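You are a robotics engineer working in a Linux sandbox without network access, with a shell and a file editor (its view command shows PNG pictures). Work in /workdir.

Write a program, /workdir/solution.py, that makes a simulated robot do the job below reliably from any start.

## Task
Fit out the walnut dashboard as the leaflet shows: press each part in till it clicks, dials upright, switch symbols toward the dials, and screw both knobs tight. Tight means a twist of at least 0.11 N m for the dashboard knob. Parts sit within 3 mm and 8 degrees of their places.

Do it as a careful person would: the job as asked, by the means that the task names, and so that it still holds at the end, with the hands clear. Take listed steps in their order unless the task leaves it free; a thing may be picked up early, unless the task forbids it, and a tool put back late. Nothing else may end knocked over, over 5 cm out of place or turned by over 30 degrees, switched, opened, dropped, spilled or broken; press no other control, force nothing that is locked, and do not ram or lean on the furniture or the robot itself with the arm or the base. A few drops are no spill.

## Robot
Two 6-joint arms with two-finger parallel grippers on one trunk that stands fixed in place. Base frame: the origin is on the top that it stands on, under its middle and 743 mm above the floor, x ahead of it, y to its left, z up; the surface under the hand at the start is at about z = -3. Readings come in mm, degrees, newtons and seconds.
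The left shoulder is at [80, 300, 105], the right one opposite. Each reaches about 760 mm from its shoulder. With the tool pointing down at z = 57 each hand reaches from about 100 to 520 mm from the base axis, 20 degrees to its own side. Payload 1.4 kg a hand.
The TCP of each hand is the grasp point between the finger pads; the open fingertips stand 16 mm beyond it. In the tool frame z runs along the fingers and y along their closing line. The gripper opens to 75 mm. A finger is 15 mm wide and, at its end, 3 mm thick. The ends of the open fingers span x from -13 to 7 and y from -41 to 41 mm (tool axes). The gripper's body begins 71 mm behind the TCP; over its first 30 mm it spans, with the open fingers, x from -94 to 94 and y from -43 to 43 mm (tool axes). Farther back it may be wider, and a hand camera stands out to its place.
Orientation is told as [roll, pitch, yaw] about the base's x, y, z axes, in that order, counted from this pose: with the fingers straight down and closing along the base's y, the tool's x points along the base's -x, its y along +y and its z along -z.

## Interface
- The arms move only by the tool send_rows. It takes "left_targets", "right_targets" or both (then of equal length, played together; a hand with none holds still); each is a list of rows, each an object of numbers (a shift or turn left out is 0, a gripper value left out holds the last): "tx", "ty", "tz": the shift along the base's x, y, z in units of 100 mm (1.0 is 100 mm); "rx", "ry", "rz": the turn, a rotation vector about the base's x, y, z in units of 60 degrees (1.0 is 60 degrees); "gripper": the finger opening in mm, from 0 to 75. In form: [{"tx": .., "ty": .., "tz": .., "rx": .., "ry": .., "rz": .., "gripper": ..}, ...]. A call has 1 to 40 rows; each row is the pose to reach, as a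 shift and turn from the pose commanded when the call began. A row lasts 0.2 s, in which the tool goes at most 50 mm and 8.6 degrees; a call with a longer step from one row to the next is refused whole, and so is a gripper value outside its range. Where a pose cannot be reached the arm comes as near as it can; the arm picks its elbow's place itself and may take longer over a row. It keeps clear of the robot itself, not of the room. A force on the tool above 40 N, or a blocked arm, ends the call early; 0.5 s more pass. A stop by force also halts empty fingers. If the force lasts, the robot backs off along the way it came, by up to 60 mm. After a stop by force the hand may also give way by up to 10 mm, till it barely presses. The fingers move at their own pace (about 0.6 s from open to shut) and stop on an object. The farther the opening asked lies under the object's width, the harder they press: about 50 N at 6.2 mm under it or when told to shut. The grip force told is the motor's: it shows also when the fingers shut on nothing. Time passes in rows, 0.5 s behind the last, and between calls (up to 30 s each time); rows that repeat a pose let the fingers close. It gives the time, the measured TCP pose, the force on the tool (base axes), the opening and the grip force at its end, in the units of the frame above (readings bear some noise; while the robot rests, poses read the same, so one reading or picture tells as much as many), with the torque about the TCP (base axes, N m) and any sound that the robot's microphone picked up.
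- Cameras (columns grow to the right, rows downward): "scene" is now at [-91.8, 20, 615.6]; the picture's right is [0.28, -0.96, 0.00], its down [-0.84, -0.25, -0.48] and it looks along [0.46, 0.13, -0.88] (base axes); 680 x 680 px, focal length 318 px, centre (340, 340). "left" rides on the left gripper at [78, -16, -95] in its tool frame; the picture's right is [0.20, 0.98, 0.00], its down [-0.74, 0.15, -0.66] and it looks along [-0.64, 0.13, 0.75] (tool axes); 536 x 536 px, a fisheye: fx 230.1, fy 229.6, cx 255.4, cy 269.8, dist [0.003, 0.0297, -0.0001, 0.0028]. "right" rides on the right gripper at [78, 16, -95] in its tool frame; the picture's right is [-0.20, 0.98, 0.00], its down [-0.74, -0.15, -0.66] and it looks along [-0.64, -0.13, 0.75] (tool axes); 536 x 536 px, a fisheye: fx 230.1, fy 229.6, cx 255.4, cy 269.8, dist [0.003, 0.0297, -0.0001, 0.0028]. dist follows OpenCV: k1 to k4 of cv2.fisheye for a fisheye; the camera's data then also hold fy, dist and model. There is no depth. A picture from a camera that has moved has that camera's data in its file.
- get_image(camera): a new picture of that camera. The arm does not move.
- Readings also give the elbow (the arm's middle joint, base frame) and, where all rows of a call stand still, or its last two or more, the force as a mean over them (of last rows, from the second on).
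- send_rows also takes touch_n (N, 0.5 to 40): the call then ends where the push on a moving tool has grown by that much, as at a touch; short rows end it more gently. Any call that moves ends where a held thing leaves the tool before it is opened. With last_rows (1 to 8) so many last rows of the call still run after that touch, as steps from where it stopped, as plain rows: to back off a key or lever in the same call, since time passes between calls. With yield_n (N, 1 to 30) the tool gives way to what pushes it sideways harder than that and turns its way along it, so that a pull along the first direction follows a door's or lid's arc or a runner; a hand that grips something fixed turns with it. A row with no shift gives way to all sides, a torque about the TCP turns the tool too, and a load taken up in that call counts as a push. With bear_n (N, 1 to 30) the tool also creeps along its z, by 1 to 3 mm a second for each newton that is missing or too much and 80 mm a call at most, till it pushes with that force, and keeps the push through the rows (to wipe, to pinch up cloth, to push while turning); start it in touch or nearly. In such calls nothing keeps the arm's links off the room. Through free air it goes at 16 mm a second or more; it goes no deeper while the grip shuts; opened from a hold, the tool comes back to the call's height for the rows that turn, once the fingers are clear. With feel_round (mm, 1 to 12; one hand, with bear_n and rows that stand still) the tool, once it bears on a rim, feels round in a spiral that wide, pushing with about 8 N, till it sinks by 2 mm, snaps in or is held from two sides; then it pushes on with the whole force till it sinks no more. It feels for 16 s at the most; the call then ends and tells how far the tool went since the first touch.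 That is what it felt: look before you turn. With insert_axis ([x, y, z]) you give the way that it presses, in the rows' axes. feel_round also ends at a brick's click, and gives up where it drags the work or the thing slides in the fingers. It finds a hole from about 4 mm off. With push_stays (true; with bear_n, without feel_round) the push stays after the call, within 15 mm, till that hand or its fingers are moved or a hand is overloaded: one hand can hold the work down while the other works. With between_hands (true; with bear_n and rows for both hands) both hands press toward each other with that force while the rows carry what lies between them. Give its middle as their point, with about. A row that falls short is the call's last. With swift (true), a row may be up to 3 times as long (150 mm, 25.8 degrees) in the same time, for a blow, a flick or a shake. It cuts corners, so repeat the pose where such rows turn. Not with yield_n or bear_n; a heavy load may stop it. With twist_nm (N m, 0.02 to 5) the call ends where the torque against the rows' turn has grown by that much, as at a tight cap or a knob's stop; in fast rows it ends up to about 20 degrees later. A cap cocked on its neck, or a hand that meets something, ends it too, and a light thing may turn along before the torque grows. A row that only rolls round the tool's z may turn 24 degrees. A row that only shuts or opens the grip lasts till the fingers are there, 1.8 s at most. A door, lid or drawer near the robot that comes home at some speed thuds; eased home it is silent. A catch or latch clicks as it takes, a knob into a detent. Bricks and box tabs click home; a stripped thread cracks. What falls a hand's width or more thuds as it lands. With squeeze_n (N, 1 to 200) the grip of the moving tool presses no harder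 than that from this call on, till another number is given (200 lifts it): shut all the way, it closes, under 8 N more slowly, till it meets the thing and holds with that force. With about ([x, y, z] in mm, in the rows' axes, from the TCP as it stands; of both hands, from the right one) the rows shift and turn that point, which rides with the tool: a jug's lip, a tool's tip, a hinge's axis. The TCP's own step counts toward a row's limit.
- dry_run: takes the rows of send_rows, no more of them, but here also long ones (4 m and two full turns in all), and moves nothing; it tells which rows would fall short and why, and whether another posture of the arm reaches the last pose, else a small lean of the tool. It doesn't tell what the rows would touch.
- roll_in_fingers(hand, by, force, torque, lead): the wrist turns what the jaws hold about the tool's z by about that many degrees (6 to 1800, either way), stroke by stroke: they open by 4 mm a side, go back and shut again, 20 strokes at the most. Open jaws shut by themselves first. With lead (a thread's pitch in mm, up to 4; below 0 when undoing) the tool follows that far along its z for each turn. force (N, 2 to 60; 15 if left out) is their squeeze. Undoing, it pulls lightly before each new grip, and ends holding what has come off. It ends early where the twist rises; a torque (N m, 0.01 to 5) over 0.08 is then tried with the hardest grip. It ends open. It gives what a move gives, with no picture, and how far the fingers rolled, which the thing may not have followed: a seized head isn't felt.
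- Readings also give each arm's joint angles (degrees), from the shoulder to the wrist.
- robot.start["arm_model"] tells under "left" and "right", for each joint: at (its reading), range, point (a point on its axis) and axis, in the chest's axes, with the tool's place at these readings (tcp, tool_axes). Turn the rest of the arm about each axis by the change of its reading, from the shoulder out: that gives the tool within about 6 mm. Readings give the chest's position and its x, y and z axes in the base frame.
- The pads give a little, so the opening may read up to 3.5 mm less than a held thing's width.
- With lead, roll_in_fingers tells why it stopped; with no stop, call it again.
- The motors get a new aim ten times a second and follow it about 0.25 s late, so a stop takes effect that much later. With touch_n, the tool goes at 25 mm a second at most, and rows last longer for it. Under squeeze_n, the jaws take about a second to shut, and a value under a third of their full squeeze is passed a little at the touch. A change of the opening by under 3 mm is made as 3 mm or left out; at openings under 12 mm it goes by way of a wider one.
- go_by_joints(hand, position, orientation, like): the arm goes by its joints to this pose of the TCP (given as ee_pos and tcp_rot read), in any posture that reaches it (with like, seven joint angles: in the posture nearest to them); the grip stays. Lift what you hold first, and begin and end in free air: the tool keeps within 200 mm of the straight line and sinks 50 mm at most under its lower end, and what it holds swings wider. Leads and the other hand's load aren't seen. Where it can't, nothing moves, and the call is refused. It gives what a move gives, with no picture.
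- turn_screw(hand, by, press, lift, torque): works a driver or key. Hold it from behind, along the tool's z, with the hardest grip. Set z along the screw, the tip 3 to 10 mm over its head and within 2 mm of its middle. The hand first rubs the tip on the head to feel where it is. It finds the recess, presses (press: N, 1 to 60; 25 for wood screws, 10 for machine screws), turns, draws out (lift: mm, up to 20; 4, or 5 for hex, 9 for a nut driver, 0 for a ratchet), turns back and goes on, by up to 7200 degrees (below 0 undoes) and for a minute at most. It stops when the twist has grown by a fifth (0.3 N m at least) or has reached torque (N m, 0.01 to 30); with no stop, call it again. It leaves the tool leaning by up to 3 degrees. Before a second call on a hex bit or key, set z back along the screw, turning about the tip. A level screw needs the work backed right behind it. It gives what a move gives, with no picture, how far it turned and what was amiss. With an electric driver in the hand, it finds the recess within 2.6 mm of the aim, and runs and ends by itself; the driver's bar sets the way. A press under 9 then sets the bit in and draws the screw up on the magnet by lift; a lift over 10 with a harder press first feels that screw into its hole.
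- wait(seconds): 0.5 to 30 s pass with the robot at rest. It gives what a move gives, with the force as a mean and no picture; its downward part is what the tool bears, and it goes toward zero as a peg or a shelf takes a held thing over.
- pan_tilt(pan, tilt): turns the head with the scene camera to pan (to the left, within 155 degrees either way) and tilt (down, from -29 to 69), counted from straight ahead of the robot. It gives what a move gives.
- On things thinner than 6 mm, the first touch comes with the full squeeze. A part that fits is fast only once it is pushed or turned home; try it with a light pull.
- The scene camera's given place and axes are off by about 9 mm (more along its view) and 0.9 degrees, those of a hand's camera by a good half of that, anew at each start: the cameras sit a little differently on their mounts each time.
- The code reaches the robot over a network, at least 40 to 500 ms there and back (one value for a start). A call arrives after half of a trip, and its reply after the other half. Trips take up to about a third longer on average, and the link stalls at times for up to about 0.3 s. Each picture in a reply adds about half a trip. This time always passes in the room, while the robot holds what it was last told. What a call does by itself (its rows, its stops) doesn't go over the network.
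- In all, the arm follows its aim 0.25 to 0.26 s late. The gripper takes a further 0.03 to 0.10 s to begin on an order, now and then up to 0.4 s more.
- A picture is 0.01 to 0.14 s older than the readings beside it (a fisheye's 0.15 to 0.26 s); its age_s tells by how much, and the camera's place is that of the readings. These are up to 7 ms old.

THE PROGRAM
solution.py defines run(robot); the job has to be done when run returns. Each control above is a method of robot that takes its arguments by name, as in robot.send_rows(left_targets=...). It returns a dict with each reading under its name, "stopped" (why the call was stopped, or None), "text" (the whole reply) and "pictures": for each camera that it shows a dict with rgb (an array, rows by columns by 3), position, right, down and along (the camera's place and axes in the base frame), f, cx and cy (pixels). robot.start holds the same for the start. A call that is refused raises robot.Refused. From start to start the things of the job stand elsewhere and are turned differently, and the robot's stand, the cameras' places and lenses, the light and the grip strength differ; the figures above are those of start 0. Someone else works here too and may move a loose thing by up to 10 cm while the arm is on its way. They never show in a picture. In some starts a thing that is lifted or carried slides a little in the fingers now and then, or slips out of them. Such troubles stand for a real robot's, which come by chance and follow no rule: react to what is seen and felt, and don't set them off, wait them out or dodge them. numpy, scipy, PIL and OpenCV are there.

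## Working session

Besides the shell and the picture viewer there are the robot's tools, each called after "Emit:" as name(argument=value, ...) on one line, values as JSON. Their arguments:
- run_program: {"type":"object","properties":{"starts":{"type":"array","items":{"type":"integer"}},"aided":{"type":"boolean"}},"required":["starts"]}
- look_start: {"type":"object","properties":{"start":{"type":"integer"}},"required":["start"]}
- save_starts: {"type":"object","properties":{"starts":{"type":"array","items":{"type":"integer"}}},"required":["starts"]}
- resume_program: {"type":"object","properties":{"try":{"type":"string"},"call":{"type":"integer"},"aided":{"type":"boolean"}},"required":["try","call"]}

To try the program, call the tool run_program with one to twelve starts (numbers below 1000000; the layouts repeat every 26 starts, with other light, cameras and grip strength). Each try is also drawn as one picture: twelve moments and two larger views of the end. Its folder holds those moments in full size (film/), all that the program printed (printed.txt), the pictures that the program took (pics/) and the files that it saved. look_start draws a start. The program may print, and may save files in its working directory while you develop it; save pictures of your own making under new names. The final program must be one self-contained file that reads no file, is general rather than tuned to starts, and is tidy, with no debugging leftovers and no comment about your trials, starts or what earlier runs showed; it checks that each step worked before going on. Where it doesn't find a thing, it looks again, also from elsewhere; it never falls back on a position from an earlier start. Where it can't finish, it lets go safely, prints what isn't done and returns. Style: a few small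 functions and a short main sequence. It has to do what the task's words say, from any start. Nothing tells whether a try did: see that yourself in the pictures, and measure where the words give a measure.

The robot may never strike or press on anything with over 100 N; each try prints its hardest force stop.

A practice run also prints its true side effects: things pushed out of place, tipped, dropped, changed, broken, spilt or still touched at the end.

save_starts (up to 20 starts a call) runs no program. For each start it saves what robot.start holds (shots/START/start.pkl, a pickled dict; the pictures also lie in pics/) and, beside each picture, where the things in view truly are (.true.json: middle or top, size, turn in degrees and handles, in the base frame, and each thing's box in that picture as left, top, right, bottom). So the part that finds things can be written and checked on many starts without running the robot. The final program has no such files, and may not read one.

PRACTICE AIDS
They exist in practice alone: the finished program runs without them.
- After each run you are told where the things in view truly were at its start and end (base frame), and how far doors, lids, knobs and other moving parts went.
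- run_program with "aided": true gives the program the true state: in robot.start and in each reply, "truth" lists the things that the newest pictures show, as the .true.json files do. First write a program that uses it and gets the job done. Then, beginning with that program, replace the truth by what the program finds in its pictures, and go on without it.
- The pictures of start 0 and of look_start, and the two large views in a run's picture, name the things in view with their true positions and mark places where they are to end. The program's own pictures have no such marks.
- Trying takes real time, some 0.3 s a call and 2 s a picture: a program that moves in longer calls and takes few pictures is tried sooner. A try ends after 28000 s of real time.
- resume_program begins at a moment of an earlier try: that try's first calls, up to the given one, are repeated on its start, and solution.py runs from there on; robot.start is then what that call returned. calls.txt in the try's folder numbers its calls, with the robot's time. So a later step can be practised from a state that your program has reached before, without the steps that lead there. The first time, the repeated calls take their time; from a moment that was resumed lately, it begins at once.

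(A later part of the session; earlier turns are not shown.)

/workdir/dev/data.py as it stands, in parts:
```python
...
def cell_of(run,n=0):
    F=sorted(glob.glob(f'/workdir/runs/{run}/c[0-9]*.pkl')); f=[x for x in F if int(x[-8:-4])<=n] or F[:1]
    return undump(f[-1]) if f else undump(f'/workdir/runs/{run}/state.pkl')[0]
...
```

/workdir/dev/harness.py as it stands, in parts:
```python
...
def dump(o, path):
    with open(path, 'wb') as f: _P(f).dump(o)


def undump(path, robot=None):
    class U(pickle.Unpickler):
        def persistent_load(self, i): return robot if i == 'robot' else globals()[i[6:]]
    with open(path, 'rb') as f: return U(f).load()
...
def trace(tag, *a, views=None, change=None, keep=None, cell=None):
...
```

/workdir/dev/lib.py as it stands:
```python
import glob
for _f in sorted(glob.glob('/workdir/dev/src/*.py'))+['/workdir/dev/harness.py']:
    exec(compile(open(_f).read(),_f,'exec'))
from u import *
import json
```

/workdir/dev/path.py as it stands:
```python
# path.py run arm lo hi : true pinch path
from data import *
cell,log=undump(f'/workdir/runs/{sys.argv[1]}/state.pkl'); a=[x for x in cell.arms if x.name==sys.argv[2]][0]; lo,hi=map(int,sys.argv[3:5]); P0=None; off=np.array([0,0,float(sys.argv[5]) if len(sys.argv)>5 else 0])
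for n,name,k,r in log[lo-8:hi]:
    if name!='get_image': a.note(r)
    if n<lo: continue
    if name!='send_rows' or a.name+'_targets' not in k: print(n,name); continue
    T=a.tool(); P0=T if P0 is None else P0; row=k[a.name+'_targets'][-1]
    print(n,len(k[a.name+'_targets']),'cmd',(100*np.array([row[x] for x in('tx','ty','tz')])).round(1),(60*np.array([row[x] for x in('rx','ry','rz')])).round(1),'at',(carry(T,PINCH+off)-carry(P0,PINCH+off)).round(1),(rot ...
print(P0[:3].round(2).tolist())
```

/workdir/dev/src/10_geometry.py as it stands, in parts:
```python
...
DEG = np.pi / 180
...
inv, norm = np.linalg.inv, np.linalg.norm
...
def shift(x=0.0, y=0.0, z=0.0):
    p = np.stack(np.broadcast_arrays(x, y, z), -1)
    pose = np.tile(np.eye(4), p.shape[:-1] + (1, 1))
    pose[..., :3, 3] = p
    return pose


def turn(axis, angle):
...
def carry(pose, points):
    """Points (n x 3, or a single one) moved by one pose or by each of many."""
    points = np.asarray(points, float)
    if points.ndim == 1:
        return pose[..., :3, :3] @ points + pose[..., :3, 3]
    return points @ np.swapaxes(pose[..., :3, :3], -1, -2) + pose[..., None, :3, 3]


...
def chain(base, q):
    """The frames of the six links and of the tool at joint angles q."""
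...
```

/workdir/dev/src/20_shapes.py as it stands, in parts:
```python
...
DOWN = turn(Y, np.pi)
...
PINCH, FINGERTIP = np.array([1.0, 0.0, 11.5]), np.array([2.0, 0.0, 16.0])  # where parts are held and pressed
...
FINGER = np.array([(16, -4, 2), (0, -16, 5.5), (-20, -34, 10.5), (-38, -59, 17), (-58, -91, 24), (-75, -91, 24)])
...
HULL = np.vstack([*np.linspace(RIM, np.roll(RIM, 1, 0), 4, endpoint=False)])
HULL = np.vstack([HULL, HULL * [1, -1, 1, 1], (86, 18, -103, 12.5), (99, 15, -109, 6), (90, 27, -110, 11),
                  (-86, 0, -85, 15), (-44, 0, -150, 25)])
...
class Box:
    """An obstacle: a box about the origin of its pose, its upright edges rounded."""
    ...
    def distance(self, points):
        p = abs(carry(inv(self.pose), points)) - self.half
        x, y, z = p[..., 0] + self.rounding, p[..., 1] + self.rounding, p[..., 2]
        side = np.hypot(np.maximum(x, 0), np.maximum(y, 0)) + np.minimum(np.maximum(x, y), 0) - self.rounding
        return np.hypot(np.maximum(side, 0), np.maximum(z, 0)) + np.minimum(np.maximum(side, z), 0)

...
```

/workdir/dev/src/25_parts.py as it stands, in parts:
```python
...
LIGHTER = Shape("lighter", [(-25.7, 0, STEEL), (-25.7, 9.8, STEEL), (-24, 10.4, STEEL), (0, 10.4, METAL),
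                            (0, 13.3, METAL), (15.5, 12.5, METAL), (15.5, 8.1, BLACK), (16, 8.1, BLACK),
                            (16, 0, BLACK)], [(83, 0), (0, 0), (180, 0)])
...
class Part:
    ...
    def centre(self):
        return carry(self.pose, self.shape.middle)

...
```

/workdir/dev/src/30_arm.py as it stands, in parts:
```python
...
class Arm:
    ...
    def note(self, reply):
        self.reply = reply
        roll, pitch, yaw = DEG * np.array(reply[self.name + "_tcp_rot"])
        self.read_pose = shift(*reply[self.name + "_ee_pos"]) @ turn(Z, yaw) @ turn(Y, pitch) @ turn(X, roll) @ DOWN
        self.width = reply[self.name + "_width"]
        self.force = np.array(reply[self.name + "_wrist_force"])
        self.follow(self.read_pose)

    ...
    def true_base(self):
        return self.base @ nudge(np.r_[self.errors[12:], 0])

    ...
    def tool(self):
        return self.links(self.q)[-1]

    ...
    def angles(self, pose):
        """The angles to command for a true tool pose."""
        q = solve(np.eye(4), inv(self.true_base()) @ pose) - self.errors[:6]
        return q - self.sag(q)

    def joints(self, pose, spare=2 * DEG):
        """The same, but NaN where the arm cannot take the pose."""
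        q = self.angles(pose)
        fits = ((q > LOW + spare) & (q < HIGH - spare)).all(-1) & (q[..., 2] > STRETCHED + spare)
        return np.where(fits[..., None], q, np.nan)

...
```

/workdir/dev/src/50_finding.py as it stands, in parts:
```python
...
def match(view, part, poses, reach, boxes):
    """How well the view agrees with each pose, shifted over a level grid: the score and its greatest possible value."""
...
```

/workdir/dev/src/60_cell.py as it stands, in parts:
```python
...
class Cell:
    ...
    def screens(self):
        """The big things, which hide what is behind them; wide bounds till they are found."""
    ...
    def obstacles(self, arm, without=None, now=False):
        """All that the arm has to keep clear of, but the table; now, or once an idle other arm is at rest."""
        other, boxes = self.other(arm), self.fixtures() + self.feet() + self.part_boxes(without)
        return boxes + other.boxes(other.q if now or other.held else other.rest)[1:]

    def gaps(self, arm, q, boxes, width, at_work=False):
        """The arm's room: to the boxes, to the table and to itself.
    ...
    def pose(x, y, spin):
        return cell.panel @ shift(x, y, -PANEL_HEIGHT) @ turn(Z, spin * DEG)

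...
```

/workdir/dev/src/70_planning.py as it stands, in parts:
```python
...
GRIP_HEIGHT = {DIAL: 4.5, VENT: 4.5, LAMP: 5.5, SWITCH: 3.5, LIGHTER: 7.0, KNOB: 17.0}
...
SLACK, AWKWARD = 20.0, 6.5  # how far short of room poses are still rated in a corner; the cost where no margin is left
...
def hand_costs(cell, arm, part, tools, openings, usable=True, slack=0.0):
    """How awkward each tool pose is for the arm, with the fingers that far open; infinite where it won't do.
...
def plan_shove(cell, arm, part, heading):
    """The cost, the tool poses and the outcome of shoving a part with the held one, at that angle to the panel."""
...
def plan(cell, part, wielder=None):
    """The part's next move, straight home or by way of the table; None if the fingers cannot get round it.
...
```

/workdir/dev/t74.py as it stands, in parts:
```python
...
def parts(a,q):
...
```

View /workdir/v/a.png

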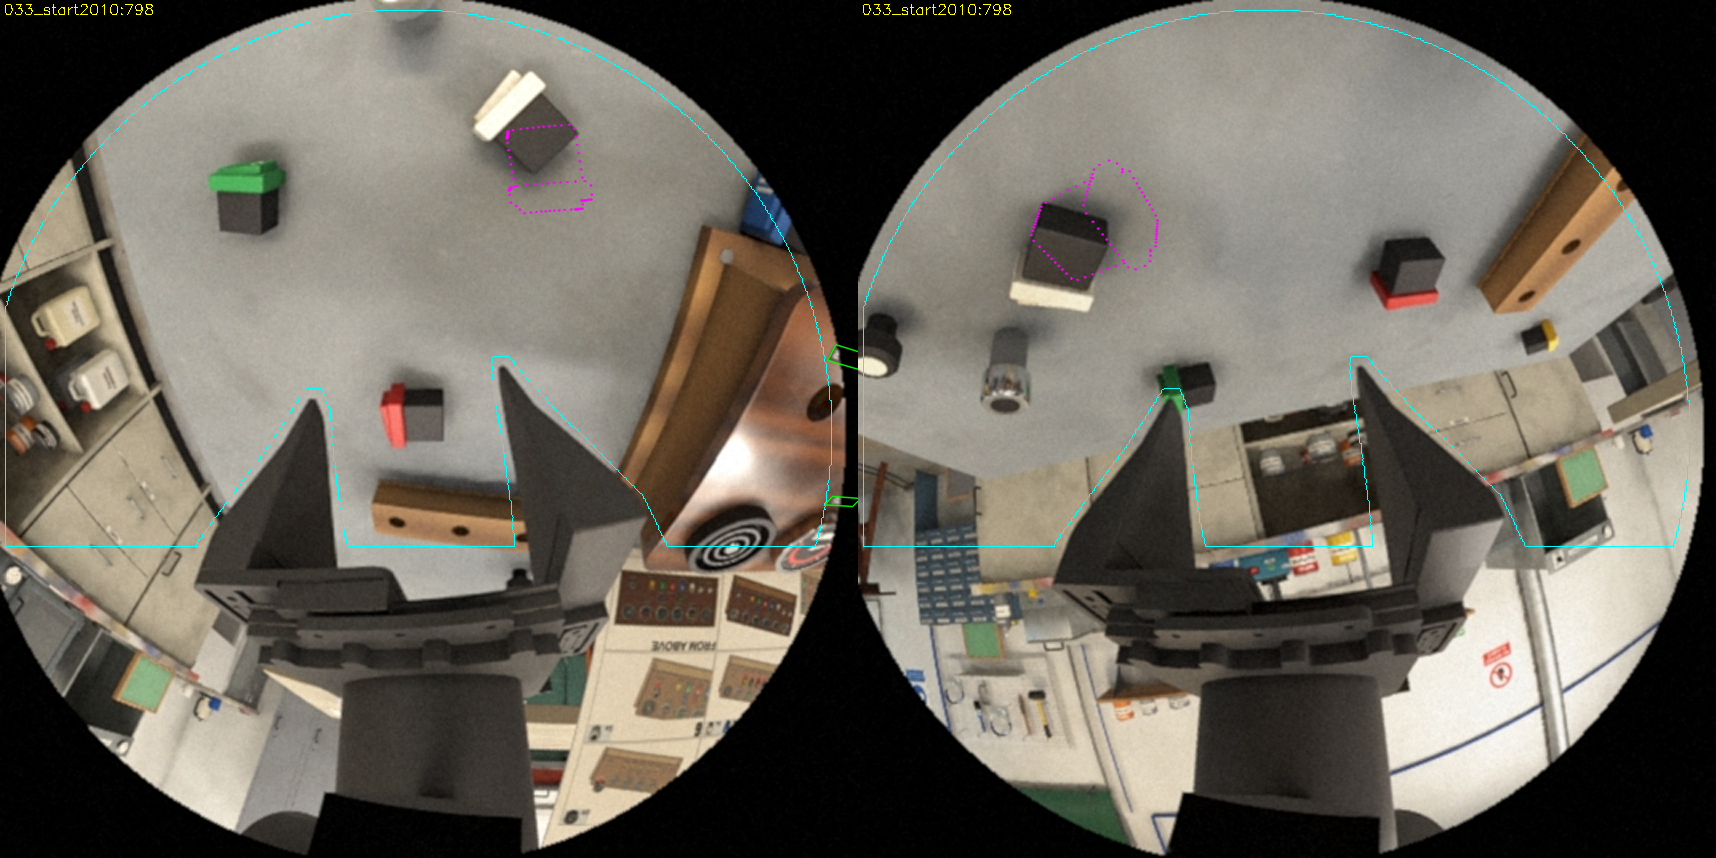

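```bash
cd /workdir/dev; awk '$1>1116 && $1<2000' ../runs/033_start2010/trace.txt | grep "survey\|inspect\|====" | cut -c1-100 | head -60; ls ../runs/033_start2010/c*.pkl | xargs -n1 basename | tr '\n' ' '
```

```text
1128 inspect blue lamp 0.73 [128.4 -298.5 14.2] tilt 0
1130 inspect blue lamp 0.47 [103.6 -304.4 5.4] tilt 79
1132 inspect chrome lighter 0.69 [54.4 -591.7 17.5] tilt 0
1211 survey ['white switch', 'blue switch']
1214 inspect blue lamp 0.51 [105.5 -304.3 5.4] tilt 79
1262 survey ['blue lamp', 'white switch', 'blue switch']
1262 ==== white switch
1264 inspect white switch 0.47 [148.7 -528.3 8.3] tilt 84
1266 inspect white switch 0.30 [148.1 -528.4 8.3] tilt 84
1268 inspect white switch 0.19 [141. -533.2 15.1] tilt 180
1317 survey ['white switch', 'blue switch']
1374 survey ['white switch', 'blue switch']
1431 survey ['white switch']
1483 survey ['blue switch']
1485 inspect white switch 0.11 [288.2 -193. 86.9] tilt 0
1487 inspect white switch 0.15 [308.8 -201.9 86.9] tilt 0
1536 survey ['blue switch']
1539 inspect white switch 0.20 [339.4 -248.3 86.9] tilt 180
1541 inspect white switch 0.15 [345.2 -248.3 80.1] tilt 84
1593 survey ['blue switch']
1596 inspect white switch 0.15 [321.2 -319.1 86.9] tilt 180
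1598 inspect white switch 0.18 [319.8 -314.2 84.4] tilt 83
1648 survey ['white switch', 'blue switch']
1706 survey ['white switch', 'blue switch']
1764 survey ['blue switch']
1767 inspect white switch -0.04 [226.4 -289.9 86.9] tilt 180
1769 inspect white switch 0.05 [221.8 -269.7 86.9] tilt 0
1827 survey ['white switch', 'blue switch']
1887 survey ['white switch', 'blue switch']
1887 ==== blue switch
1890 inspect blue switch 0.48 [145.7 -517.2 14.9] tilt 180
1892 inspect blue switch 0.40 [147.6 -521. 8.1] tilt 84
1913 inspect blue switch 0.23 [254.5 93.9 8.1] tilt 84
1915 inspect blue switch 0.13 [260.3 93.3 8.1] tilt 84
1939 survey []
1941 inspect blue switch 0.72 [242.7 106.8 8.1] tilt 84
1943 inspect blue switch 0.71 [242.8 106.4 8.1] tilt 84
1962 inspect blue switch 0.70 [240.2 110.6 8.1] tilt 84
1964 inspect blue switch 0.69 [240.3 110.6 8.1] tilt 84
1990 inspect blue switch 0.66 [180.4 91.4 14.9] tilt 0
c0068.pkl c0147.pkl c0203.pkl c0267.pkl c0323.pkl c0378.pkl c0454.pkl c0528.pkl c0584.pkl c1262.pkl c1887.pkl c2039.pkl c2085.pkl c2163.pkl c2286.pkl c2340.pkl c2501.pkl 
```

```bash
cd /workdir/dev; cat t74.py; grep " ! " ../runs/033_start2010/trace.txt | grep -v "sound\|snap" | cut -c1-200 | awk '{$2="";$3="";$4="";print}' | sed 's/out of reach, approached as far as the arm can//' | head -40; python t74.py 033 2>&1 | tail -40
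```

```text
from data import *
import re
def parts(a,q):
    links, hull = chain(a.base, q), HULL * [1, -a.side, 1, 1]
    opposite = shift(y=-2 * a.base[1, 3]) @ a.base
    mounts = [Box(base @ shift(0, y, -100), (depth, 42, 50), 38) for base in (a.base, opposite) for y, depth in ((-68, 42), (0, 38), (68, 42))]
    P=carry(links[6], hull[:, :3]); g=np.min([m.distance(P)-hull[:,3] for m in mounts],0); out=[('mount',round(g.min()),hull[g.argmin()].round().astype(int).tolist(),P[g.argmin()].round().astype(int).tolist()),('zone',round((inv(links[0]) @ links[4])[0, 3] - 70))]
    x,y,z=carry(inv(links[1])@links[6],hull[:,:3]).T
    for back, length, radius in ((7, 39, 50), (4, UPPER_ARM, 36)):
        g=np.sqrt((x + back) ** 2 + y ** 2 + (z - np.clip(z, -5, length)) ** 2)-hull[:,3]-radius; i=g.argmin(); out.append((round(g.min()),hull[i].round().astype(int).tolist(),[int(x[i]),int(y[i]),int(z[i])]))
    return out
for d in sorted(sum((glob.glob(f'/workdir/runs/{a}*') for a in sys.argv[1:]),[])):
    try: cell,log=undump(d+'/state.pkl')[:2]
    except Exception as e: continue
    if cell is None: continue
    last=None; prev=None
    for n,nm,k,r in log:
        if nm=='get_image': continue
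        if nm=='send_rows' and "robot's body" in r['text']:
            a=cell.arms['right_targets' in k]; rows=k[a.name+'_targets']; txt=[l for l in r['text'].splitlines() if 'body' in l][0]; j=int(re.search(r'row (\d+)',txt)[1])
            a.note(r); q=a.q
            if last is None or abs(q-last).max()>2*DEG: print(d[14:],n,a.name,f'{j}/{len(rows)}',(q/DEG).round(),round(a.width),*parts(a,q))
            last=q
        prev=r
626    right hand : row 5 (row 5: the arm would meet the robot's body; short by 8.0 mm and 0.0 degrees)
627    right hand : row 1 (row 1: the arm would meet the robot's body; short by 7.0 mm and 1.0 degrees)
628    right hand : row 1 (row 1: the arm would meet the robot's body; short by 8.0 mm and 1.0 degrees)
629    right hand : row 1 (row 1: the arm would meet the robot's body; short by 7.0 mm and 1.0 degrees)
630    right hand : row 1 (row 1: the arm would meet the robot's body; short by 8.0 mm and 1.0 degrees)
631    right hand : row 1 (row 1: the arm would meet the robot's body; short by 7.0 mm and 1.0 degrees)
632    right hand : row 1 (row 1: the arm would meet the robot's body; short by 7.0 mm and 1.0 degrees)
697    right hand : row 1 (row 1: the arm would meet the robot's body; short by 4.0 mm and 0.0 degrees)
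821    right hand : row 1 (row 1: the arm would meet the robot's body; short by 5.0 mm and 0.0 degrees)
823    right hand : row 1 (row 1: the arm would meet the robot's body; short by 11.0 mm and 0.0 degrees)
956    right hand : row 1 (row 1: the arm would meet the robot's body; short by 3.0 mm and 1.0 degrees)
957    right hand : row 2 (row 2: the arm would meet the robot's body; short by 3.0 mm and 1.0 degrees)
959    right hand : row 2 (row 2: the arm would meet the robot's body; short by 3.0 mm and 1.0 degrees)
962    right hand : row 1 (row 1: the arm would meet the robot's body; short by 3.0 mm and 1.0 degrees)
963    right hand : row 1 (row 1: the arm would meet the robot's body; short by 7.0 mm and 0.0 degrees)
964    right hand : row 3 (row 3: the arm would meet the robot's body; short by 3.0 mm and 2.0 degrees)
1001    right hand : row 2 (row 2: the arm would meet the robot's body; short by 10.0 mm and 0.0 degrees)
1002    right hand : row 2 (row 2: the arm would meet the robot's body; short by 3.0 mm and 1.0 degrees)
2467    in row 30 (right hand): the torque grew by the amount asked; the commanded pose is now the measured one stopped in row 30 (right hand): the torque grew by the amount asked; th
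2490    in row 2 (right hand): the torque grew by the amount asked; the commanded pose is now the measured one stopped in row 2 (right hand): the torque grew by the amount asked; the
2617    in row 28 (right hand): the torque grew by the amount asked; the commanded pose is now the measured one stopped in row 28 (right hand): the torque grew by the amount asked; th
2640    in row 2 (right hand): the torque grew by the amount asked; the commanded pose is now the measured one stopped in row 2 (right hand): the torque grew by the amount asked; the
033_start2008 1060 right 1/3 [ 71. -36. 156.  25.  25.  35.] 50 ('mount', 16, [99, 15, -109, 6], [40, -170, 52]) ('zone', 81) (68, [86, 18, -103, 12], [58, 54, -103]) (80, [86, 18, -103, 12], [58, 54, -103])
033_start2010 626 right 5/7 [-12. -40. 146.  66.  15.  31.] 25 ('mount', 11, [6, -42, 2, 4], [117, -367, 56]) ('zone', 42) (5, [86, 18, -103, 12], [15, 62, 17]) (16, [-11, -44, -63, 23], [53, -46, -21])
033_start2010 697 right 1/7 [ 33. -22. 136.  80.  12.  28.] 25 ('mount', 10, [6, 39, 16, 4], [115, -240, 53]) ('zone', 81) (4, [5, -44, -6, 5], [25, -46, -17]) (16, [5, -44, -6, 5], [25, -46, -17])
033_start2010 821 right 1/3 [-92. -21. 144.  32. -21. -14.] 37 ('mount', 22, [86, 18, -103, 12], [66, -405, 89]) ('zone', 127) (21, [90, 27, -110, 11], [67, 15, -35]) (32, [90, 27, -110, 11], [67, 15, -35])
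033_start2010 823 right 1/5 [-92. -19. 146.  33. -20. -15.] 52 ('mount', 12, [86, 18, -103, 12], [64, -391, 80]) ('zone', 121) (8, [90, 27, -110, 11], [52, 12, -37]) (19, [90, 27, -110, 11], [52, 12, -37])
033_start2010 956 right 1/3 [ 29. -23. 136.  79.  12.  29.] 24 ('mount', 18, [6, 39, 16, 4], [123, -244, 53]) ('zone', 80) (7, [5, -44, -6, 5], [27, -48, -18]) (19, [5, -44, -6, 5], [27, -48, -18])
```

```bash
cd /workdir/dev; ls -d ../runs/*_start{8,34,60,86} 2>/dev/null | tr '\n' ' '; cat > t84.py <<'E'
from data import *
import lib
def setup(run,n):
    cell=cell_of(run,n); cell.random=np.random.default_rng(0)
    for a in cell.arms: a.q=a.rest
    return cell
def cornered(run):
    for f in sorted(glob.glob(f'/workdir/runs/{run}/c[0-9]*.pkl')):
        c=undump(f)
        if c.parts[7].done: 
            for a in c.arms: a.q=a.rest
            return c
if __name__=='__main__':
  for run in sys.argv[1:]:
    cell=cornered(run); part=cell.parts[8]; pusher=cell.parts[14]
    print(run,part.centre(),carry(inv(cell.panel),part.centre()),part.pose[:3,2],[a.true_base()[:3,3] for a in cell.arms],carry(inv(cell.panel),cell.arms[1].true_base()[:3,3]))
    for arm in cell.arms:
        arm.held=pusher; arm.hold=inv(shift(z=GRIP_HEIGHT[LIGHTER])@DOWN@shift(*-PINCH)); arm.width=25.4
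        for h in (-8,0,8,172,180,188):
            c,tools,goal=plan_shove(cell,arm,part,h)
            if tools is None: continue
            q=arm.joints(tools); 
            print(arm.name,h,round(c,1),hand_costs(cell,arm,part,tools,arm.width,True,SLACK),cell.gaps(arm,q,cell.obstacles(arm,part),arm.width,True)[:,::2].T.round(1).tolist(),(q[0]/DEG).round())
        arm.held=None
E
python t84.py 033_start2010 2>&1 | tail -14 & python t84.py 025_start86 025_start60 > /tmp/o 2>&1; wait; cat /tmp/o
```

```text
../runs/011_start8 ../runs/022_start34 ../runs/025_start60 ../runs/025_start86 ../runs/028_start86 ../runs/030_start86 033_start2010 [ 165.19 -312.74    5.57] [ 130.44 -116.33  -63.  ] [0.72 0.7  0.  ] [array([ 57.57, 300.79, 107.29]), array([  62.43, -300.79,  102.29])] [ 130.22 -219.78   33.72]
left 180 inf [48.48 41.43 29.95] [[-11.3, -10.4, -10.1], [-0.7, -2.6, 13.8]] [-74.  56.  51.  33.  14. -52.]
left 188 inf [51.4  33.32  7.07] [[-10.2, -4.4, -1.0], [-6.5, -6.9, -1.2]] [-76.  50.  64.  22.   1. -55.]
right 180 6.5 [3.38 3.15 3.32] [[-3.1, -3.1, -3.4], [0.8, 0.1, 0.2]] [-10. -40. 148.  64.  13.  30.]
right 188 8.0 [4.49 4.26 4.06] [[-3.4, -3.0, -4.0], [-0.3, -0.4, 0.3]] [-13. -39. 147.  63.  12.  28.]
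025_start86 [ 165.93 -312.08    7.38] [ 129.93 -116.08  -63.  ] [0.69 0.72 0.  ] [array([ 57.06, 300.72, 106.25]), array([  62.94, -300.72,  102.11])] [ 130.68 -219.7    31.73]
left 180 inf [56.46 37.2  13.9 ] [[-11.9, -9.5, -7.5], [-0.7, -3.9, 5.2]] [-74.  56.  51.  33.  14. -52.]
left 188 inf [59.08 43.33 36.95] [[-12.1, -11.2, -10.7], [-0.0, 3.2, 10.6]] [-74.  54.  54.  31.  10. -54.]
right 180 7.3 [3.68 3.4  3.73] [[-3.3, -3.2, -3.7], [0.1, 0.5, 1.6]] [ -6. -41. 148.  64.  17.  33.]
right 188 8.5 [5.58 4.52 5.24] [[-4.7, -4.2, -4.3], [0.9, 0.3, -0.3]] [ -2. -39. 147.  64.  18.  34.]
025_start60 [ 165.37 -311.19    8.42] [ 129.38 -116.62  -63.  ] [0.67 0.74 0.  ] [array([ 57.27, 300.52, 105.62]), array([  62.73, -300.52,  102.15])] [ 130.43 -219.8    30.73]
left 180 inf [174.65  54.72   7.51] [[-14.3, -6.1, -5.6], [-14.0, -8.7, 2.5]] [-76.  50.  66.  15.  14.   3.]
left 188 inf [inf inf inf] [[60.0, 60.0, 60.0], [nan, nan, nan]] [nan nan nan nan nan nan]
right 180 6.8 [3.45 3.22 3.53] [[-3.4, -3.1, -3.5], [0.1, 0.5, 3.3]] [-15. -40. 147.  63.  11.  27.]
right 188 8.1 [5.15 4.37 5.12] [[-4.4, -4.1, -4.8], [1.2, 0.6, 2.0]] [ -5. -39. 147.  64.  18.  34.]
```

```bash
cd /workdir/runs; for r in 022_start34 025_start60 025_start86 028_start86 030_start86; do echo $r; grep "blue lamp" $r/trace.txt | grep "inspect\|pinch\|shove\|push\|grip\|plan" | awk '{if($2=="inspect"){l=$0}else{if(l)print l;l="";print}}' | sed 's/blue lamp //; s/chrome lighter//; s/inf/-/g' | cut -c1-90 | head -22; done
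```

```text
022_start34
578 inspect 0.69 [167.7 -310.7 6.5] tilt 79
578 pinch 59.00 right
605 inspect 0.72 [167.3 -311.2 6.7] tilt 90
605 pinch 65.70 right
618 shove  [- - - - - - - 8.6 - - - -]
621 push [6.3 -0.3 -8.5] [-2.1 1.8 7.7] [-4.3 30.6 1.4] [-15.1 -37. 146.7 63.5 11.3 27.8]
622 push [10.5 14.3 -3.7] [-5.2 -4.4 12.6] [-4.2 31.9 0.6] [-12.7 -36.8 146.7 63.9 3.8 22.
623 push [15.1 9.6 -0.4] [-7.8 -4.7 10.2] [-4.6 30.5 1.1] [-9.7 -34.2 146.4 63.4 -3.6 18.4
669 inspect 0.73 [98.6 -268.5 6.4] tilt 79
669 pinch - left
684 shove  [- - - - - - - - - - - -]
684 SETBACK no way to push it
697 inspect 0.56 [109.2 -276.3 6.4] tilt 79
697 pinch 87.77 right
707 shove  [- - - - - - - - - - - -]
707 SETBACK no way to push it
720 inspect 0.63 [108.2 -265.3 15.1] tilt 0
720 pinch 19.98 left
730 shove  [- - - - - - - - - - - -]
730 SETBACK no way to push it
744 inspect 0.65 [109.6 -275.8 6.4] tilt 79
744 pinch - left
025_start60
596 inspect 0.70 [167. -310.9 8.1] tilt 79
596 pinch 56.68 right
622 inspect 0.66 [166.9 -311.1 8.4] tilt 90
622 pinch 65.14 right
632 shove  [- - - - - - - 8.8 - - - -]
635 push [0.9 -2.3 -14.2] [-2.1 1.2 14.7] [-4.5 30.1 3.2] [-14.2 -37.6 146.6 64. 11.9 29.2
636 push [5.7 4.7 -6.8] [-2.5 -2.7 9.5] [-4.6 30.8 0.7] [-5.5 -37.8 146.6 64.6 7.8 25.6]
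637 push [5.6 8.8 -6.4] [-1.7 -2.4 8.9] [-5. 31.3 1.2] [3.5 -35.5 145.9 63.9 3.8 22.3]
652 inspect 0.66 [163.7 -286.7 8.1] tilt 79
652 pinch 16.00 right
662 shove  [26.9 26.9 27.2 - - - 4.7 4.8 5.2 - - -]
665 push [0. -2.8 -3.6] [-2.1 1.5 3.3] [1. 26.6 1.2] [26.5 -28.2 145.5 70.2 24.2 41. ]
666 push [0.4 0.1 -1. ] [-1.4 -0.6 -0.8] [1. 27.6 3.5] [33.9 -26.2 143.8 68.4 20.8 35.3]
667 push [0.7 0.5 -1.4] [-0.7 -0.5 -0.9] [-0.3 28.7 2.3] [39.7 -22.7 141.4 66.1 17.5 28.3]
681 inspect 0.63 [165.6 -248. 8.1] tilt 79
681 pinch 4.06 right
688 grip [0.1 -0.1 0.5] 17.40 73.00
703 inspect 0.67 [163.2 -145.7 8.1] tilt 79
703 plan left 5.49 18.00 0 0 [80.9 -95.8 8.1] tilt 79
713 grip [0.5 -0.3 0.7] 17.60 18.00
728 inspect 0.75 [80.1 -96.4 8.1] tilt 79
728 plan right 1.28 18.00 -34 44 [285.3 -245. 67.4] tilt 0
025_start86
642 inspect 0.68 [166.5 -311.4 7.4] tilt 90
642 pinch 64.20 right
668 inspect 0.66 [166.3 -311.7 7.4] tilt 90
668 pinch 66.01 right
680 shove  [- - - - - - - 7.1 8.8 - - -]
683 push [6.6 -2.4 -5.2] [-2.2 0. 7. ] [-3.3 32.6 0.7] [-22.1 -37.2 146.1 63.5 7. 24.1]
684 push [10.3 5.7 -2.1] [-1.9 -1.8 3.2] [-3. 32.6 0.6] [-8.2 -37.4 146.2 64.6 6.6 25.7]
685 push [10.8 4.3 0.3] [-3.7 -1.7 1.4] [-3.4 32.6 2. ] [5.9 -35.6 145.6 64.4 6.2 27.5]
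735 inspect 0.63 [120.9 -264.2 7.2] tilt 90
735 pinch 23.33 right
747 shove  [- 28.5 28.2 - - - - 7.9 5.3 - - -]
756 push [-11. -3.8 -6.2] [1.5 0.3 0. ] [-0.7 27.3 -0.1] [24.6 -22.2 143.8 71.4 11.2 26.5]
757 push [-9. -2.5 -4.4] [-0.5 0.1 -0.8] [0.7 26.7 1.6] [42.8 -17.6 141.5 71.4 12. 33.1]
758 push [-9.5 -1.7 -4.6] [-0.3 0.1 -0.1] [8.5 26. 0.5] [57.8 -11.8 138. 71.1 13.3 36.6]
805 inspect 0.71 [117.8 -261.5 7.2] tilt 90
805 pinch 27.99 right
814 inspect 0.68 [116.9 -261.7 7.2] tilt 90
814 pinch 35.20 right
867 inspect 0.63 [117.5 -261.9 7.2] tilt 90
867 pinch 29.82 right
877 shove  [- - 29.4 - - - - - 6.8 - - -]
886 push [-2.5 -2. -0.6] [-0.7 0.6 0. ] [-2.2 28.9 0.1] [24.1 -20.1 143. 72.4 11. 26. ]
028_start86
642 inspect 0.66 [166.6 -311.4 7.4] tilt 90
642 pinch 63.55 right
671 inspect 0.66 [166.3 -312.1 7.4] tilt 90
671 pinch 63.80 right
682 shove  [- - - - - - - 7.8 - - - -]
684 push0 [1. -0.9 1.6] [-0.8 -0.7 -1.3]
691 push0 [6.5 -3.3 -5.9] [-2.6 0.6 5.5]
692 push [9.8 9.2 -3.7] [-2.8 -3.4 4. ] [-3.4 31.6 -0.2] [-12.5 -39.4 147.2 63.6 4.8 23.1]
693 push [11.8 7.7 -3.2] [-4. 0.1 4.3] [-4.1 30.9 2. ] [-2.3 -36.4 146.4 63.2 0.8 21.2]
709 inspect 0.67 [159. -279.8 7.1] tilt 79
709 pinch 8.68 right
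724 shove  [26.5 26.6 26.8 - - - 3.5 3.3 3.4 - - -]
726 push0 [0.7 -0.3 0.4] [1.1 -0.1 -1.1]
727 push0 [-0.5 -1.5 0.2] [0. 0.5 0.2]
728 push [0.1 1.8 1.4] [0.2 0.4 -0.5] [6.9 32.5 1.3] [28.8 -34.2 145. 67.2 14.3 33.5]
729 push [-0.3 2. 1.7] [0.7 -0.1 -0.8] [8.2 34.3 3.3] [30.1 -35.8 145. 64.5 8.8 31.4]
744 inspect 0.65 [154.9 -239.1 7.4] tilt 90
744 pinch 4.02 right
757 grip [5.2 -2.3 -19.3] 0.00 73.00
764 inspect 0.66 [155.7 -238.7 7.1] tilt 79
764 pinch 5.00 left
780 grip [-0.7 -0.3 0.9] 0.00 73.00
030_start86
642 inspect 0.65 [166.6 -311.5 7.4] tilt 90
642 pinch 62.56 right
668 inspect 0.69 [166.3 -311.7 7.4] tilt 90
668 pinch 64.70 right
681 shove  [- - - - - - - 8.7 - - - -]
683 push0 [0.6 -0.6 1.3] [-0.5 0.4 -0.9]
690 push0 [7. -1.7 -5.8] [-2.4 1.3 7.6]
691 push [10.7 10.9 -3.6] [-3.7 -3.2 5.2] [-3.4 31. -0.3] [-4.9 -39.8 147.3 63.7 8. 26.1]
692 push [12.4 9.9 -1.8] [-4.3 -1.7 2.8] [-4.3 31.1 4.1] [6.5 -36.6 146.3 63.2 6.2 25.2]
708 inspect 0.67 [166.2 -276.1 7.1] tilt 79
708 pinch 6.90 right
720 shove  [26.7 26.9 - - - - - 3.5 3.4 - - -]
722 push0 [0.6 -0.3 0.4] [-0.2 -0.9 0.3]
729 push0 [0. -2.8 -5.2] [0.5 0.7 0.4]
730 push [1.4 0.8 -3.6] [-0.8 0.5 -0.1] [2.6 28.9 8.1] [43.1 -23.6 142.2 67.5 20.9 35.7]
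731 push [0.4 -0.2 -3. ] [-0.3 0.1 -0.9] [3.3 29.2 15.1] [52. -14.1 137.5 67.6 19.7 31.7]
747 inspect 0.70 [162.3 -230.9 7.1] tilt 79
747 pinch 3.41 right
762 shove  [5.8 5.2 4.7 - - - 2. 1.9 1.8 - - -]
765 push0 [0.2 -0.2 0.6] [-1. 0. -0.5]
766 push0 [-0.1 -0.7 -1.4] [-0.4 0.4 -0.6]
767 push [-0.6 0.8 0.9] [-0.1 -1.6 -0.3] [4.4 32.2 5.7] [62. -3.8 133.1 68.7 9.8 -25.8]
```

```bash
cd /workdir/dev; cat > t85.py <<'E'
# exact finger-to-panel gap at past grips / pushes vs the ball model
from data import *
import re
def finger_pts(w):
    z=np.arange(-75,16.1,1); b=np.interp(z,FINGER[::-1,0],FINGER[::-1,1]); t=np.interp(z,FINGER[::-1,0],FINGER[::-1,2])
    P=np.vstack([np.c_[x+0*z,w/2+y+0*z,z] for x,y in ((b,0),(b,t*.6),(7,0),(7,t))]); return np.vstack([P,P*[1,-1,1]])
for d in sorted(sum((glob.glob(f'/workdir/runs/{a}_*') for a in sys.argv[1:]),[])):
    run=os.path.basename(d)
    try: cell,log=undump(d+'/state.pkl'); L=open(d+'/trace.txt').read().splitlines()
    except Exception: continue
    log={l[0]:l for l in log}
    for l in L:
        m=re.match(r'(\d+) (grip|push0) (\w+ \w+) \[(.*?)\]',l)
        if not m: continue
        n=int(m[1])-(m[2]=='grip'); k,r=log[n][2:]
        if 'right_targets' not in k and 'left_targets' not in k: continue
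        arm=cell.arms['right_targets' in k]; arm.q=None; arm.held=None; arm.note(r); miss=np.array(m[4].split(),float); B=cell.screens()[0]
        P=finger_pts(arm.width); D=B.distance(carry(arm.tool(),P)); planned=shift(*miss)@arm.tool()
        g=cell.gaps(arm,arm.angles(planned[None]),[B],arm.width,True)[0,0]
        if D.min()<2 or norm(miss)>3: print(run[:3],run[9:],n,m[2],m[3],'miss',miss.round(),'F',round(norm(arm.force)),'exact',round(D.min(),1),P[D.argmin()].round()[[0,2]],'plan exact',round(B.distance(carry(planned,P)).min(),1),'balls',round(g,1))
E
python t85.py 021 022 023 024 025 028 030 033 2>&1 | tail -60
```

```text
022 34 1056 grip blue switch miss [ 0.  0. -1.] F 4 exact -1.5 [-40. -24.] plan exact -2.4 balls -0.5
022 36 226 grip green dial miss [ 0. -0.  3.] F 1 exact 19.3 [  7. -43.] plan exact 21.1 balls 14.2
024 55 979 grip white switch miss [ -6.  -3. -19.] F 7 exact 41.3 [  7. -34.] plan exact 44.1 balls 31.1
024 55 1870 grip black knob miss [-1.  0.  3.] F 1 exact 144.0 [  7. -75.] plan exact 143.6 balls 60.0
024 56 645 grip blue lamp miss [-2.  0. -7.] F 13 exact 1.9 [  7. -45.] plan exact -0.2 balls -1.5
024 65 1477 grip black knob miss [1. 0. 3.] F 2 exact 168.6 [  7. -75.] plan exact 169.0 balls 60.0
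025 55 1216 grip yellow switch miss [ 0. -2.  2.] F 1 exact 79.0 [  7. -58.] plan exact 79.1 balls 60.0
025 56 1337 grip black knob miss [ 1. -1.  3.] F 0 exact 43.4 [  7. -58.] plan exact 45.4 balls 20.1
025 60 434 grip black vent miss [1. 0. 3.] F 1 exact 59.7 [  7. -67.] plan exact 61.6 balls 12.5
025 60 882 grip blue switch miss [0. 0. 0.] F 1 exact -1.6 [-41. -25.] plan exact -1.8 balls 1.0
025 66 1257 grip yellow switch miss [-1. -1. -1.] F 4 exact -1.8 [  7. -45.] plan exact -2.5 balls -4.7
025 67 1190 grip yellow switch miss [-0. -0.  1.] F 2 exact 0.9 [  7. -56.] plan exact 1.2 balls 0.5
025 67 1356 grip black knob miss [-0. -2.  3.] F 2 exact 18.9 [  7. -59.] plan exact 21.6 balls 11.3
025 71 1270 grip black knob miss [ 2. -0.  4.] F 1 exact 152.9 [  7. -75.] plan exact 155.1 balls 60.0
025 74 1250 grip black knob miss [-2.  0. -3.] F 0 exact 207.5 [  7. -75.] plan exact 206.0 balls 60.0
025 86 945 grip blue lamp miss [ 0. -0.  0.] F 1 exact 1.6 [-91. -58.] plan exact 1.0 balls -1.3
025 86 959 grip blue lamp miss [-0.  0.  1.] F 0 exact -1.1 [-91. -58.] plan exact -0.6 balls -3.0
025 86 1049 grip blue switch miss [ 0. -0.  1.] F 1 exact -1.3 [-40. -24.] plan exact -0.9 balls 0.4
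028 86 691 push0 blue lamp miss [ 6. -3. -6.] F 6 exact 0.0 [-27. -12.] plan exact -6.2 balls -4.0
028 86 756 grip blue lamp miss [  5.  -2. -19.] F 1 exact 21.3 [-38. -23.] plan exact 6.8 balls 3.3
028 86 805 grip blue lamp miss [  2.  -3. -13.] F 0 exact 15.9 [-49. -31.] plan exact 5.6 balls 1.9
028 86 831 grip blue lamp miss [  1.  -2. -14.] F 1 exact 14.3 [-49. -31.] plan exact 4.0 balls 0.1
028 86 853 grip blue lamp miss [ 1.  2. -3.] F 6 exact 1.2 [-58. -37.] plan exact -0.8 balls -2.0
030 86 690 push0 blue lamp miss [ 7. -2. -6.] F 8 exact 0.1 [-27. -12.] plan exact -6.6 balls -3.9
030 86 729 push0 blue lamp miss [ 0. -3. -5.] F 1 exact 5.7 [-32. -18.] plan exact 2.3 balls 1.8
033 2006 805 grip blue lamp miss [-1.  1. -5.] F 12 exact 4.9 [  7. -46.] plan exact 3.3 balls 2.0
033 2006 1209 grip blue switch miss [ 1. -1.  4.] F 2 exact 117.1 [  7. -70.] plan exact 119.5 balls 36.5
033 2008 1066 grip green switch miss [ 2. -0. -6.] F 2 exact 27.5 [-46. -29.] plan exact 24.2 balls 20.3
033 2010 632 push0 blue lamp miss [ 6. -3. -8.] F 2 exact 0.1 [-25. -10.] plan exact -7.4 balls -5.2
033 2010 666 push0 blue lamp miss [ 4. -0. -3.] F 13 exact -0.4 [-41. -25.] plan exact -3.5 balls -2.2
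033 2010 697 push0 blue lamp miss [ -1.  -5. -32.] F 1 exact 32.9 [-49. -31.] plan exact 4.9 balls 0.8
033 2010 812 grip blue switch miss [-0.  0.  1.] F 2 exact -1.9 [-41. -25.] plan exact -1.6 balls 1.3
033 2010 962 push0 blue lamp miss [-3.  0. -2.] F 1 exact 30.7 [-42. -26.] plan exact 30.9 balls 27.9
033 2010 963 push0 blue lamp miss [ -5.  -5. -36.] F 1 exact 30.7 [-42. -26.] plan exact 1.4 balls -0.8
033 2010 1001 push0 blue lamp miss [ -3.  -4. -31.] F 1 exact 27.1 [-44. -27.] plan exact 1.2 balls -0.9
```

```bash
cd /workdir/dev; awk '$1>=1045 && $1<1085' ../runs/033_start2008/trace.txt | grep -v "register" | sed 's/out of reach, approached as far as the arm can//' | cut -c1-150 | head -24; python path.py 033_start2008 right 1054 1068 2>&1 | tail -16; awk '$1>=790 && $1<830' ../runs/033_start2006/trace.txt | grep -v "register" | cut -c1-150 | head -12; ls ../runs/031_start2008/pics | wc -l; grep -c . ../runs/031_start2008/calls.txt
```

```text
1046 inspect green switch 0.68 [194.6 -117. 9.7] tilt 84
1048 inspect green switch 0.66 [194.9 -117.2 9.7] tilt 84
1048 plan green switch right 5.53 33.60 40 -43 [42.1 -117.1 16.4] tilt 0
1051 before green switch 0.75 [194.9 -117.1 9. ] tilt 84 moved [-0.1 0.1 -0.7] [-0. 0. 0.1]
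1059 before green switch 0.66 [194.7 -117.1 8.8] tilt 84 moved [-0.2 0.1 -0.9] [-0. 0. 0.1]
1060 ! send_rows None right hand : row 1 (row 1: the arm would meet the robot's body; short by 7.0 mm and 1.0 degrees)
1061 ! send_rows None right hand : row 1 (row 1: the arm would meet the robot's body; short by 4.0 mm and 0.0 degrees)
1062 ! send_rows None right hand : row 1 (row 1: the arm would meet the robot's body; short by 4.0 mm and 0.0 degrees)
1063 ! send_rows None right hand : row 1 (row 1: the arm would meet the robot's body; short by 4.0 mm and 0.0 degrees)
1064 ! send_rows None right hand : row 1 (row 1: the arm would meet the robot's body; short by 4.0 mm and 0.0 degrees)
1065 ! send_rows None right hand : row 1 (row 1: the arm would meet the robot's body; short by 4.0 mm and 0.0 degrees)
1066 ! send_rows None right hand : row 1 (row 1: the arm would meet the robot's body; short by 4.0 mm and 0.0 degrees)
1067 grip green switch [1.6 -0.2 -6.5] 33.00 33.60
1078 put green switch -1.25 [1.9 0.1 -1.3]
1082 inspect green switch 0.65 [46.2 -116.3 16.4] tilt 0
1082 facing green switch 4.72 [46.2 -116.3 16.4] tilt 0
1082 plan green switch right 0.58 33.60 -3 -3 [282.1 -172.4 63.4] tilt 0
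1054 3 cmd [ 0.5 -1.9 -0.4] [-0.6 -0.1  0.1] at [0. 0. 0.] [0. 0. 0.] F [-1.   2.2  0.3] -0.2 50.0
1055 3 cmd [-0.  -1.4 -0.4] [-0.7 -0.2  0.1] at [ 0.  -0.3 -0.1] [-0.1  0.1 -0.1] F [-0.2  1.2  0.3] -0.26 50.0
1056 3 cmd [-0.  -1.2 -0.3] [-0.6 -0.3  0.2] at [-0.  -0.   0.2] [-0.1 -0.1 -0.2] F [-1.7  1.5  0.1] -0.26 50.0
1057 3 cmd [ 0.  -1.5 -0.5] [-0.6 -0.2  0.2] at [ 0.  -0.1  0.4] [-0.2 -0.2 -0.1] F [-0.9  3.   1. ] -0.46 50.0
1058 3 cmd [ 0.  -1.4 -0.5] [-0.5 -0.1  0.2] at [ 0.  -0.4 -0.3] [-0.5 -0.2 -0.1] F [-1.8  1.6 -0.1] -0.44 50.0
1059 get_image
1060 3 cmd [ 1.9 -0.6 -6.5] [-0.5 -0.3  0.3] at [ 0.  -0.4 -0.3] [-0.5 -0.2 -0.1] F [-0.8  2.2  0.6] -0.44 50.0
1061 3 cmd [ 1.3 -0.1 -3.6] [-0.3 -0.2  0.3] at [ 0.  -0.4 -0.3] [-0.5 -0.2 -0.1] F [-0.9  1.7 -0.4] -0.43 50.0
1062 3 cmd [ 1.3 -0.1 -3.6] [-0.3 -0.2  0.3] at [ 0.  -0.4 -0.3] [-0.5 -0.2 -0.1] F [-1.5  1.8  0.1] -0.43 50.0
1063 3 cmd [ 1.3 -0.1 -3.6] [-0.3 -0.2  0.3] at [ 0.  -0.4 -0.3] [-0.5 -0.2 -0.1] F [-1.4  3.   1.1] -0.43 50.0
1064 3 cmd [ 1.3 -0.1 -3.6] [-0.3 -0.2  0.3] at [ 0.  -0.4 -0.3] [-0.5 -0.2 -0.1] F [-1.3  1.9 -0.2] -0.44 50.0
1065 3 cmd [ 1.3 -0.1 -3.6] [-0.3 -0.2  0.3] at [ 0.  -0.4 -0.3] [-0.5 -0.2 -0.1] F [-2.5  2.   0. ] -0.46 50.0
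1066 3 cmd [ 1.3 -0.1 -3.6] [-0.3 -0.2  0.3] at [ 0.  -0.4 -0.3] [-0.5 -0.2 -0.1] F [-1.5  2.   0. ] -0.43 50.0
1067 3 cmd [0. 0. 0.] [0. 0. 0.] at [ 0.9 -0.6  0.4] [-0.5 -0.5 -0.3] F [-0.5  3.6  1.8] -0.65 33.0
1068 5 cmd [-8.2 -5.8 24.3] [-0.4 -0.1  0.4] at [ -8.2 -19.4  16.4] [-4.3 -0.9  0.8] F [-0.3 -1.  -0.4] -0.03 33.0
[[-0.67, -0.49, 0.56, 178.35], [-0.36, 0.87, 0.33, -124.62], [-0.64, 0.02, -0.76, 26.09]]
791 inspect blue lamp 0.72 [370. 177.5 8.9] tilt 79
793 inspect blue lamp 0.69 [370.4 178.1 9.2] tilt 90
793 plan blue lamp left 7.67 35.00 -5 -5 [188.3 -181.5 9.2] tilt 90
796 before blue lamp 0.70 [369.8 178. 9.1] tilt 90 moved [-0.6 -0.1 -0. ] [-0. 0. 0.1]
799 before blue lamp 0.70 [369.7 178. 9.1] tilt 90 moved [-0.7 -0.1 -0. ] [-0. 0. 0.1]
806 grip blue lamp [-1.4 1.2 -5.2] 35.30 35.00
815 put blue lamp 0.85 [-0. -0.2 1.1]
820 inspect blue lamp 0.68 [186.6 -181.1 8.9] tilt 79
822 inspect blue lamp 0.72 [186.5 -181.3 8.9] tilt 79
822 plan blue lamp right 1.19 18.00 -34 44 [246.5 178.8 68.2] tilt 0
825 before blue lamp 0.89 [186.5 -181.3 8.8] tilt 79 moved [-0. 0.1 -0.1] [-0. -0. -0.1]
828 before blue lamp 0.75 [186.4 -180.9 8.8] tilt 79 moved [-0.2 0.4 -0.1] [-0. -0. -0.1]
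660
1717
```

```bash
cd /workdir/dev; cat > t86.py <<'E'
# true-pose gap to the shoulder mounts / post vs. signs of contact
from data import *
def g(a,q,true):
    links, hull = (a.links(q) if true else chain(a.base, q)), HULL * [1, -a.side, 1, 1]
    base=a.true_base() if true==2 else a.base
    opposite = shift(y=-2 * a.base[1, 3]) @ a.base
    mounts = [Box(b @ shift(0, y, -100), (depth, 42, 50), 38) for b in (base, opposite) for y, depth in ((-68, 42), (0, 38), (68, 42))]
    post = [Box(np.eye(4), (52, 52, 45), 52), Box(shift(14) @ turn(Y, -25 * DEG), (51, 22, 250), 13)]
    h=hull[-5:]; P=carry(links[6], h[:, :3]); G=np.array([m.distance(P)-h[:,3] for m in mounts+post]); i,j=np.unravel_index(G.argmin(),G.shape)
    return G.min(),int(i),P[j].round().astype(int).tolist()
for d in sorted(sum((glob.glob(f'/workdir/runs/{a}_*') for a in sys.argv[1:]),[])):
    try: cell,log=undump(d+'/state.pkl')[:2]
    except Exception as e: continue
    if cell is None: continue
    rows=[]
    for n,nm,k,r in log:
        if nm!='send_rows': continue
        a=cell.arms['right_targets' in k]; p=r[a.name+'_ee_pos']
        if p[0]>260: continue
        a.note(r); t=g(a,a.q,2)
        if t[0]<14: rows.append((n,a.name,round(g(a,a.q,0)[0]),round(g(a,a.q,1)[0]),round(t[0]),*t[1:],round(norm(r[a.name+'_wrist_torque']),2),round(norm(a.force))))
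    for _,G in itertools.groupby(rows,lambda x:x[0]//25): print(d[14:],*max(G,key=lambda x:x[-2]))
E
python t86.py 022 023 024 025 028 030 033 2>&1 | tail -50
```

```text
022_start31 1472 right 7 10 7 0 [28, -424, 60] 0.04 1
022_start31 1476 right 3 7 5 0 [31, -423, 55] 0.03 1
022_start34 586 right 11 13 13 0 [43, -432, 36] 0.05 1
022_start46 944 left 27 13 13 2 [105, 411, 61] 0.03 2
024_start52 524 right 25 13 13 2 [84, -170, 65] 0.02 1
024_start52 529 right 26 14 14 2 [86, -168, 54] 0.1 5
024_start52 760 left 6 7 8 0 [81, 209, 74] 0.06 0
024_start53 1089 right -6 1 1 7 [49, -20, 69] 0.06 1
024_start55 1028 left 16 11 7 2 [-3, 380, 36] 0.08 2
024_start55 1379 left 14 9 9 7 [37, 34, 104] 0.06 1
024_start56 528 left 12 11 10 0 [98, 214, 72] 0.09 1
024_start58 720 left 21 13 13 7 [73, 31, 35] 0.05 0
024_start64 429 right 10 12 14 0 [0, -399, 37] 0.04 2
024_start64 1096 right 15 13 14 2 [103, -225, 80] 0.05 1
025_start55 954 right 25 10 11 2 [77, -176, 59] 0.02 2
025_start60 492 right 8 7 10 2 [74, -195, 75] 0.06 4
025_start60 606 right 3 5 5 0 [52, -426, 47] 0.05 2
025_start60 688 right 5 6 9 2 [35, -231, 73] 0.05 2
025_start66 849 left 15 7 10 0 [100, 191, 67] 0.06 1
025_start66 850 left 15 5 8 0 [100, 190, 62] 0.04 1
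025_start66 1174 right 19 5 2 2 [110, -200, 37] 0.09 3
025_start66 1175 right 21 6 3 2 [111, -199, 36] 0.12 3
025_start70 793 right 19 14 14 2 [94, -179, 62] 0.02 1
025_start70 802 right 20 15 14 2 [96, -179, 59] 0.02 1
025_start71 734 right 15 6 7 2 [105, -192, 55] 0.05 1
025_start73 776 left 13 13 9 0 [32, 183, 77] 0.06 2
025_start75 720 right 18 9 11 2 [-3, -222, 27] 0.33 2
025_start75 725 right 18 10 11 2 [-4, -238, 50] 0.05 1
025_start86 647 right 8 8 10 0 [32, -424, 58] 0.03 2
025_start86 653 right 8 10 9 0 [47, -430, 29] 0.08 1
028_start86 647 right 8 9 11 0 [32, -424, 58] 0.04 1
028_start86 651 right 10 12 12 0 [44, -431, 38] 0.09 1
028_start86 773 left 18 10 10 5 [38, -171, 56] 0.05 1
028_start86 779 left 16 8 8 5 [39, -172, 56] 0.08 1
030_start86 647 right 10 10 12 0 [31, -426, 59] 0.03 1
030_start86 652 right 8 10 10 0 [47, -430, 30] 0.09 1
033_start2000 835 left 19 19 12 2 [127, 370, 29] 0.08 2
033_start2001 1058 left 22 7 10 0 [120, 241, 35] 0.1 3
033_start2006 1070 right 18 13 9 2 [118, -198, 43] 0.05 1
033_start2006 1077 right 18 13 10 2 [117, -196, 37] 0.05 1
033_start2006 1260 right 6 4 6 2 [72, -205, 72] 0.04 1
033_start2007 1213 right 9 15 12 0 [27, -428, 54] 0.07 1
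033_start2008 1067 right 17 3 5 2 [55, -173, 49] 0.79 4
033_start2010 599 right 12 13 14 0 [46, -433, 48] 0.03 2
033_start2010 822 right 12 11 13 0 [66, -393, 79] 0.19 7
```

```bash
cd /workdir/dev; cat > t87.py <<'E'
# first plan of every part in every layout: kind and cost
from data import *
import lib
R={}
for d in sorted(glob.glob('/workdir/runs/0[23]*_start*')):
    F=sorted(glob.glob(d+'/c[0-9]*.pkl'))
    if len(F)>8 and int(F[0][-8:-4])<140: R[int(d.split('start')[1])%26]=F[1]
out=[]
lib.trace=lambda tag,*a,**k: out.append((tag,a[1] if tag=='pinch' else a[2]))
res={}
for n in sorted(R)[int(sys.argv[2])::2]:
    cell=undump(R[n]); cell.random=np.random.default_rng(0); res[n]=[]
    for a in cell.arms: a.q=a.rest; a.held=None
    for p in cell.parts[1:17]:
        p.pinch_limit=AWKWARD; p.mishaps=[]
        if p.pose is not None: plan(cell,p); res[n].append((p.name,*out[-1]))
        p.pose=cell.panel@shift(*p.place); p.done=True
pickle.dump(res,open(f'/tmp/{sys.argv[1]}{sys.argv[2]}.pkl','wb')); print(sorted(res),time.process_time())
E
for i in 0 1; do python t87.py old $i 2>&1 | tail -3 & done; wait
```

```text
Still running in the background as job /tmp/bash_jobs.1000/49276d3641e5 (pid 13371).
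```

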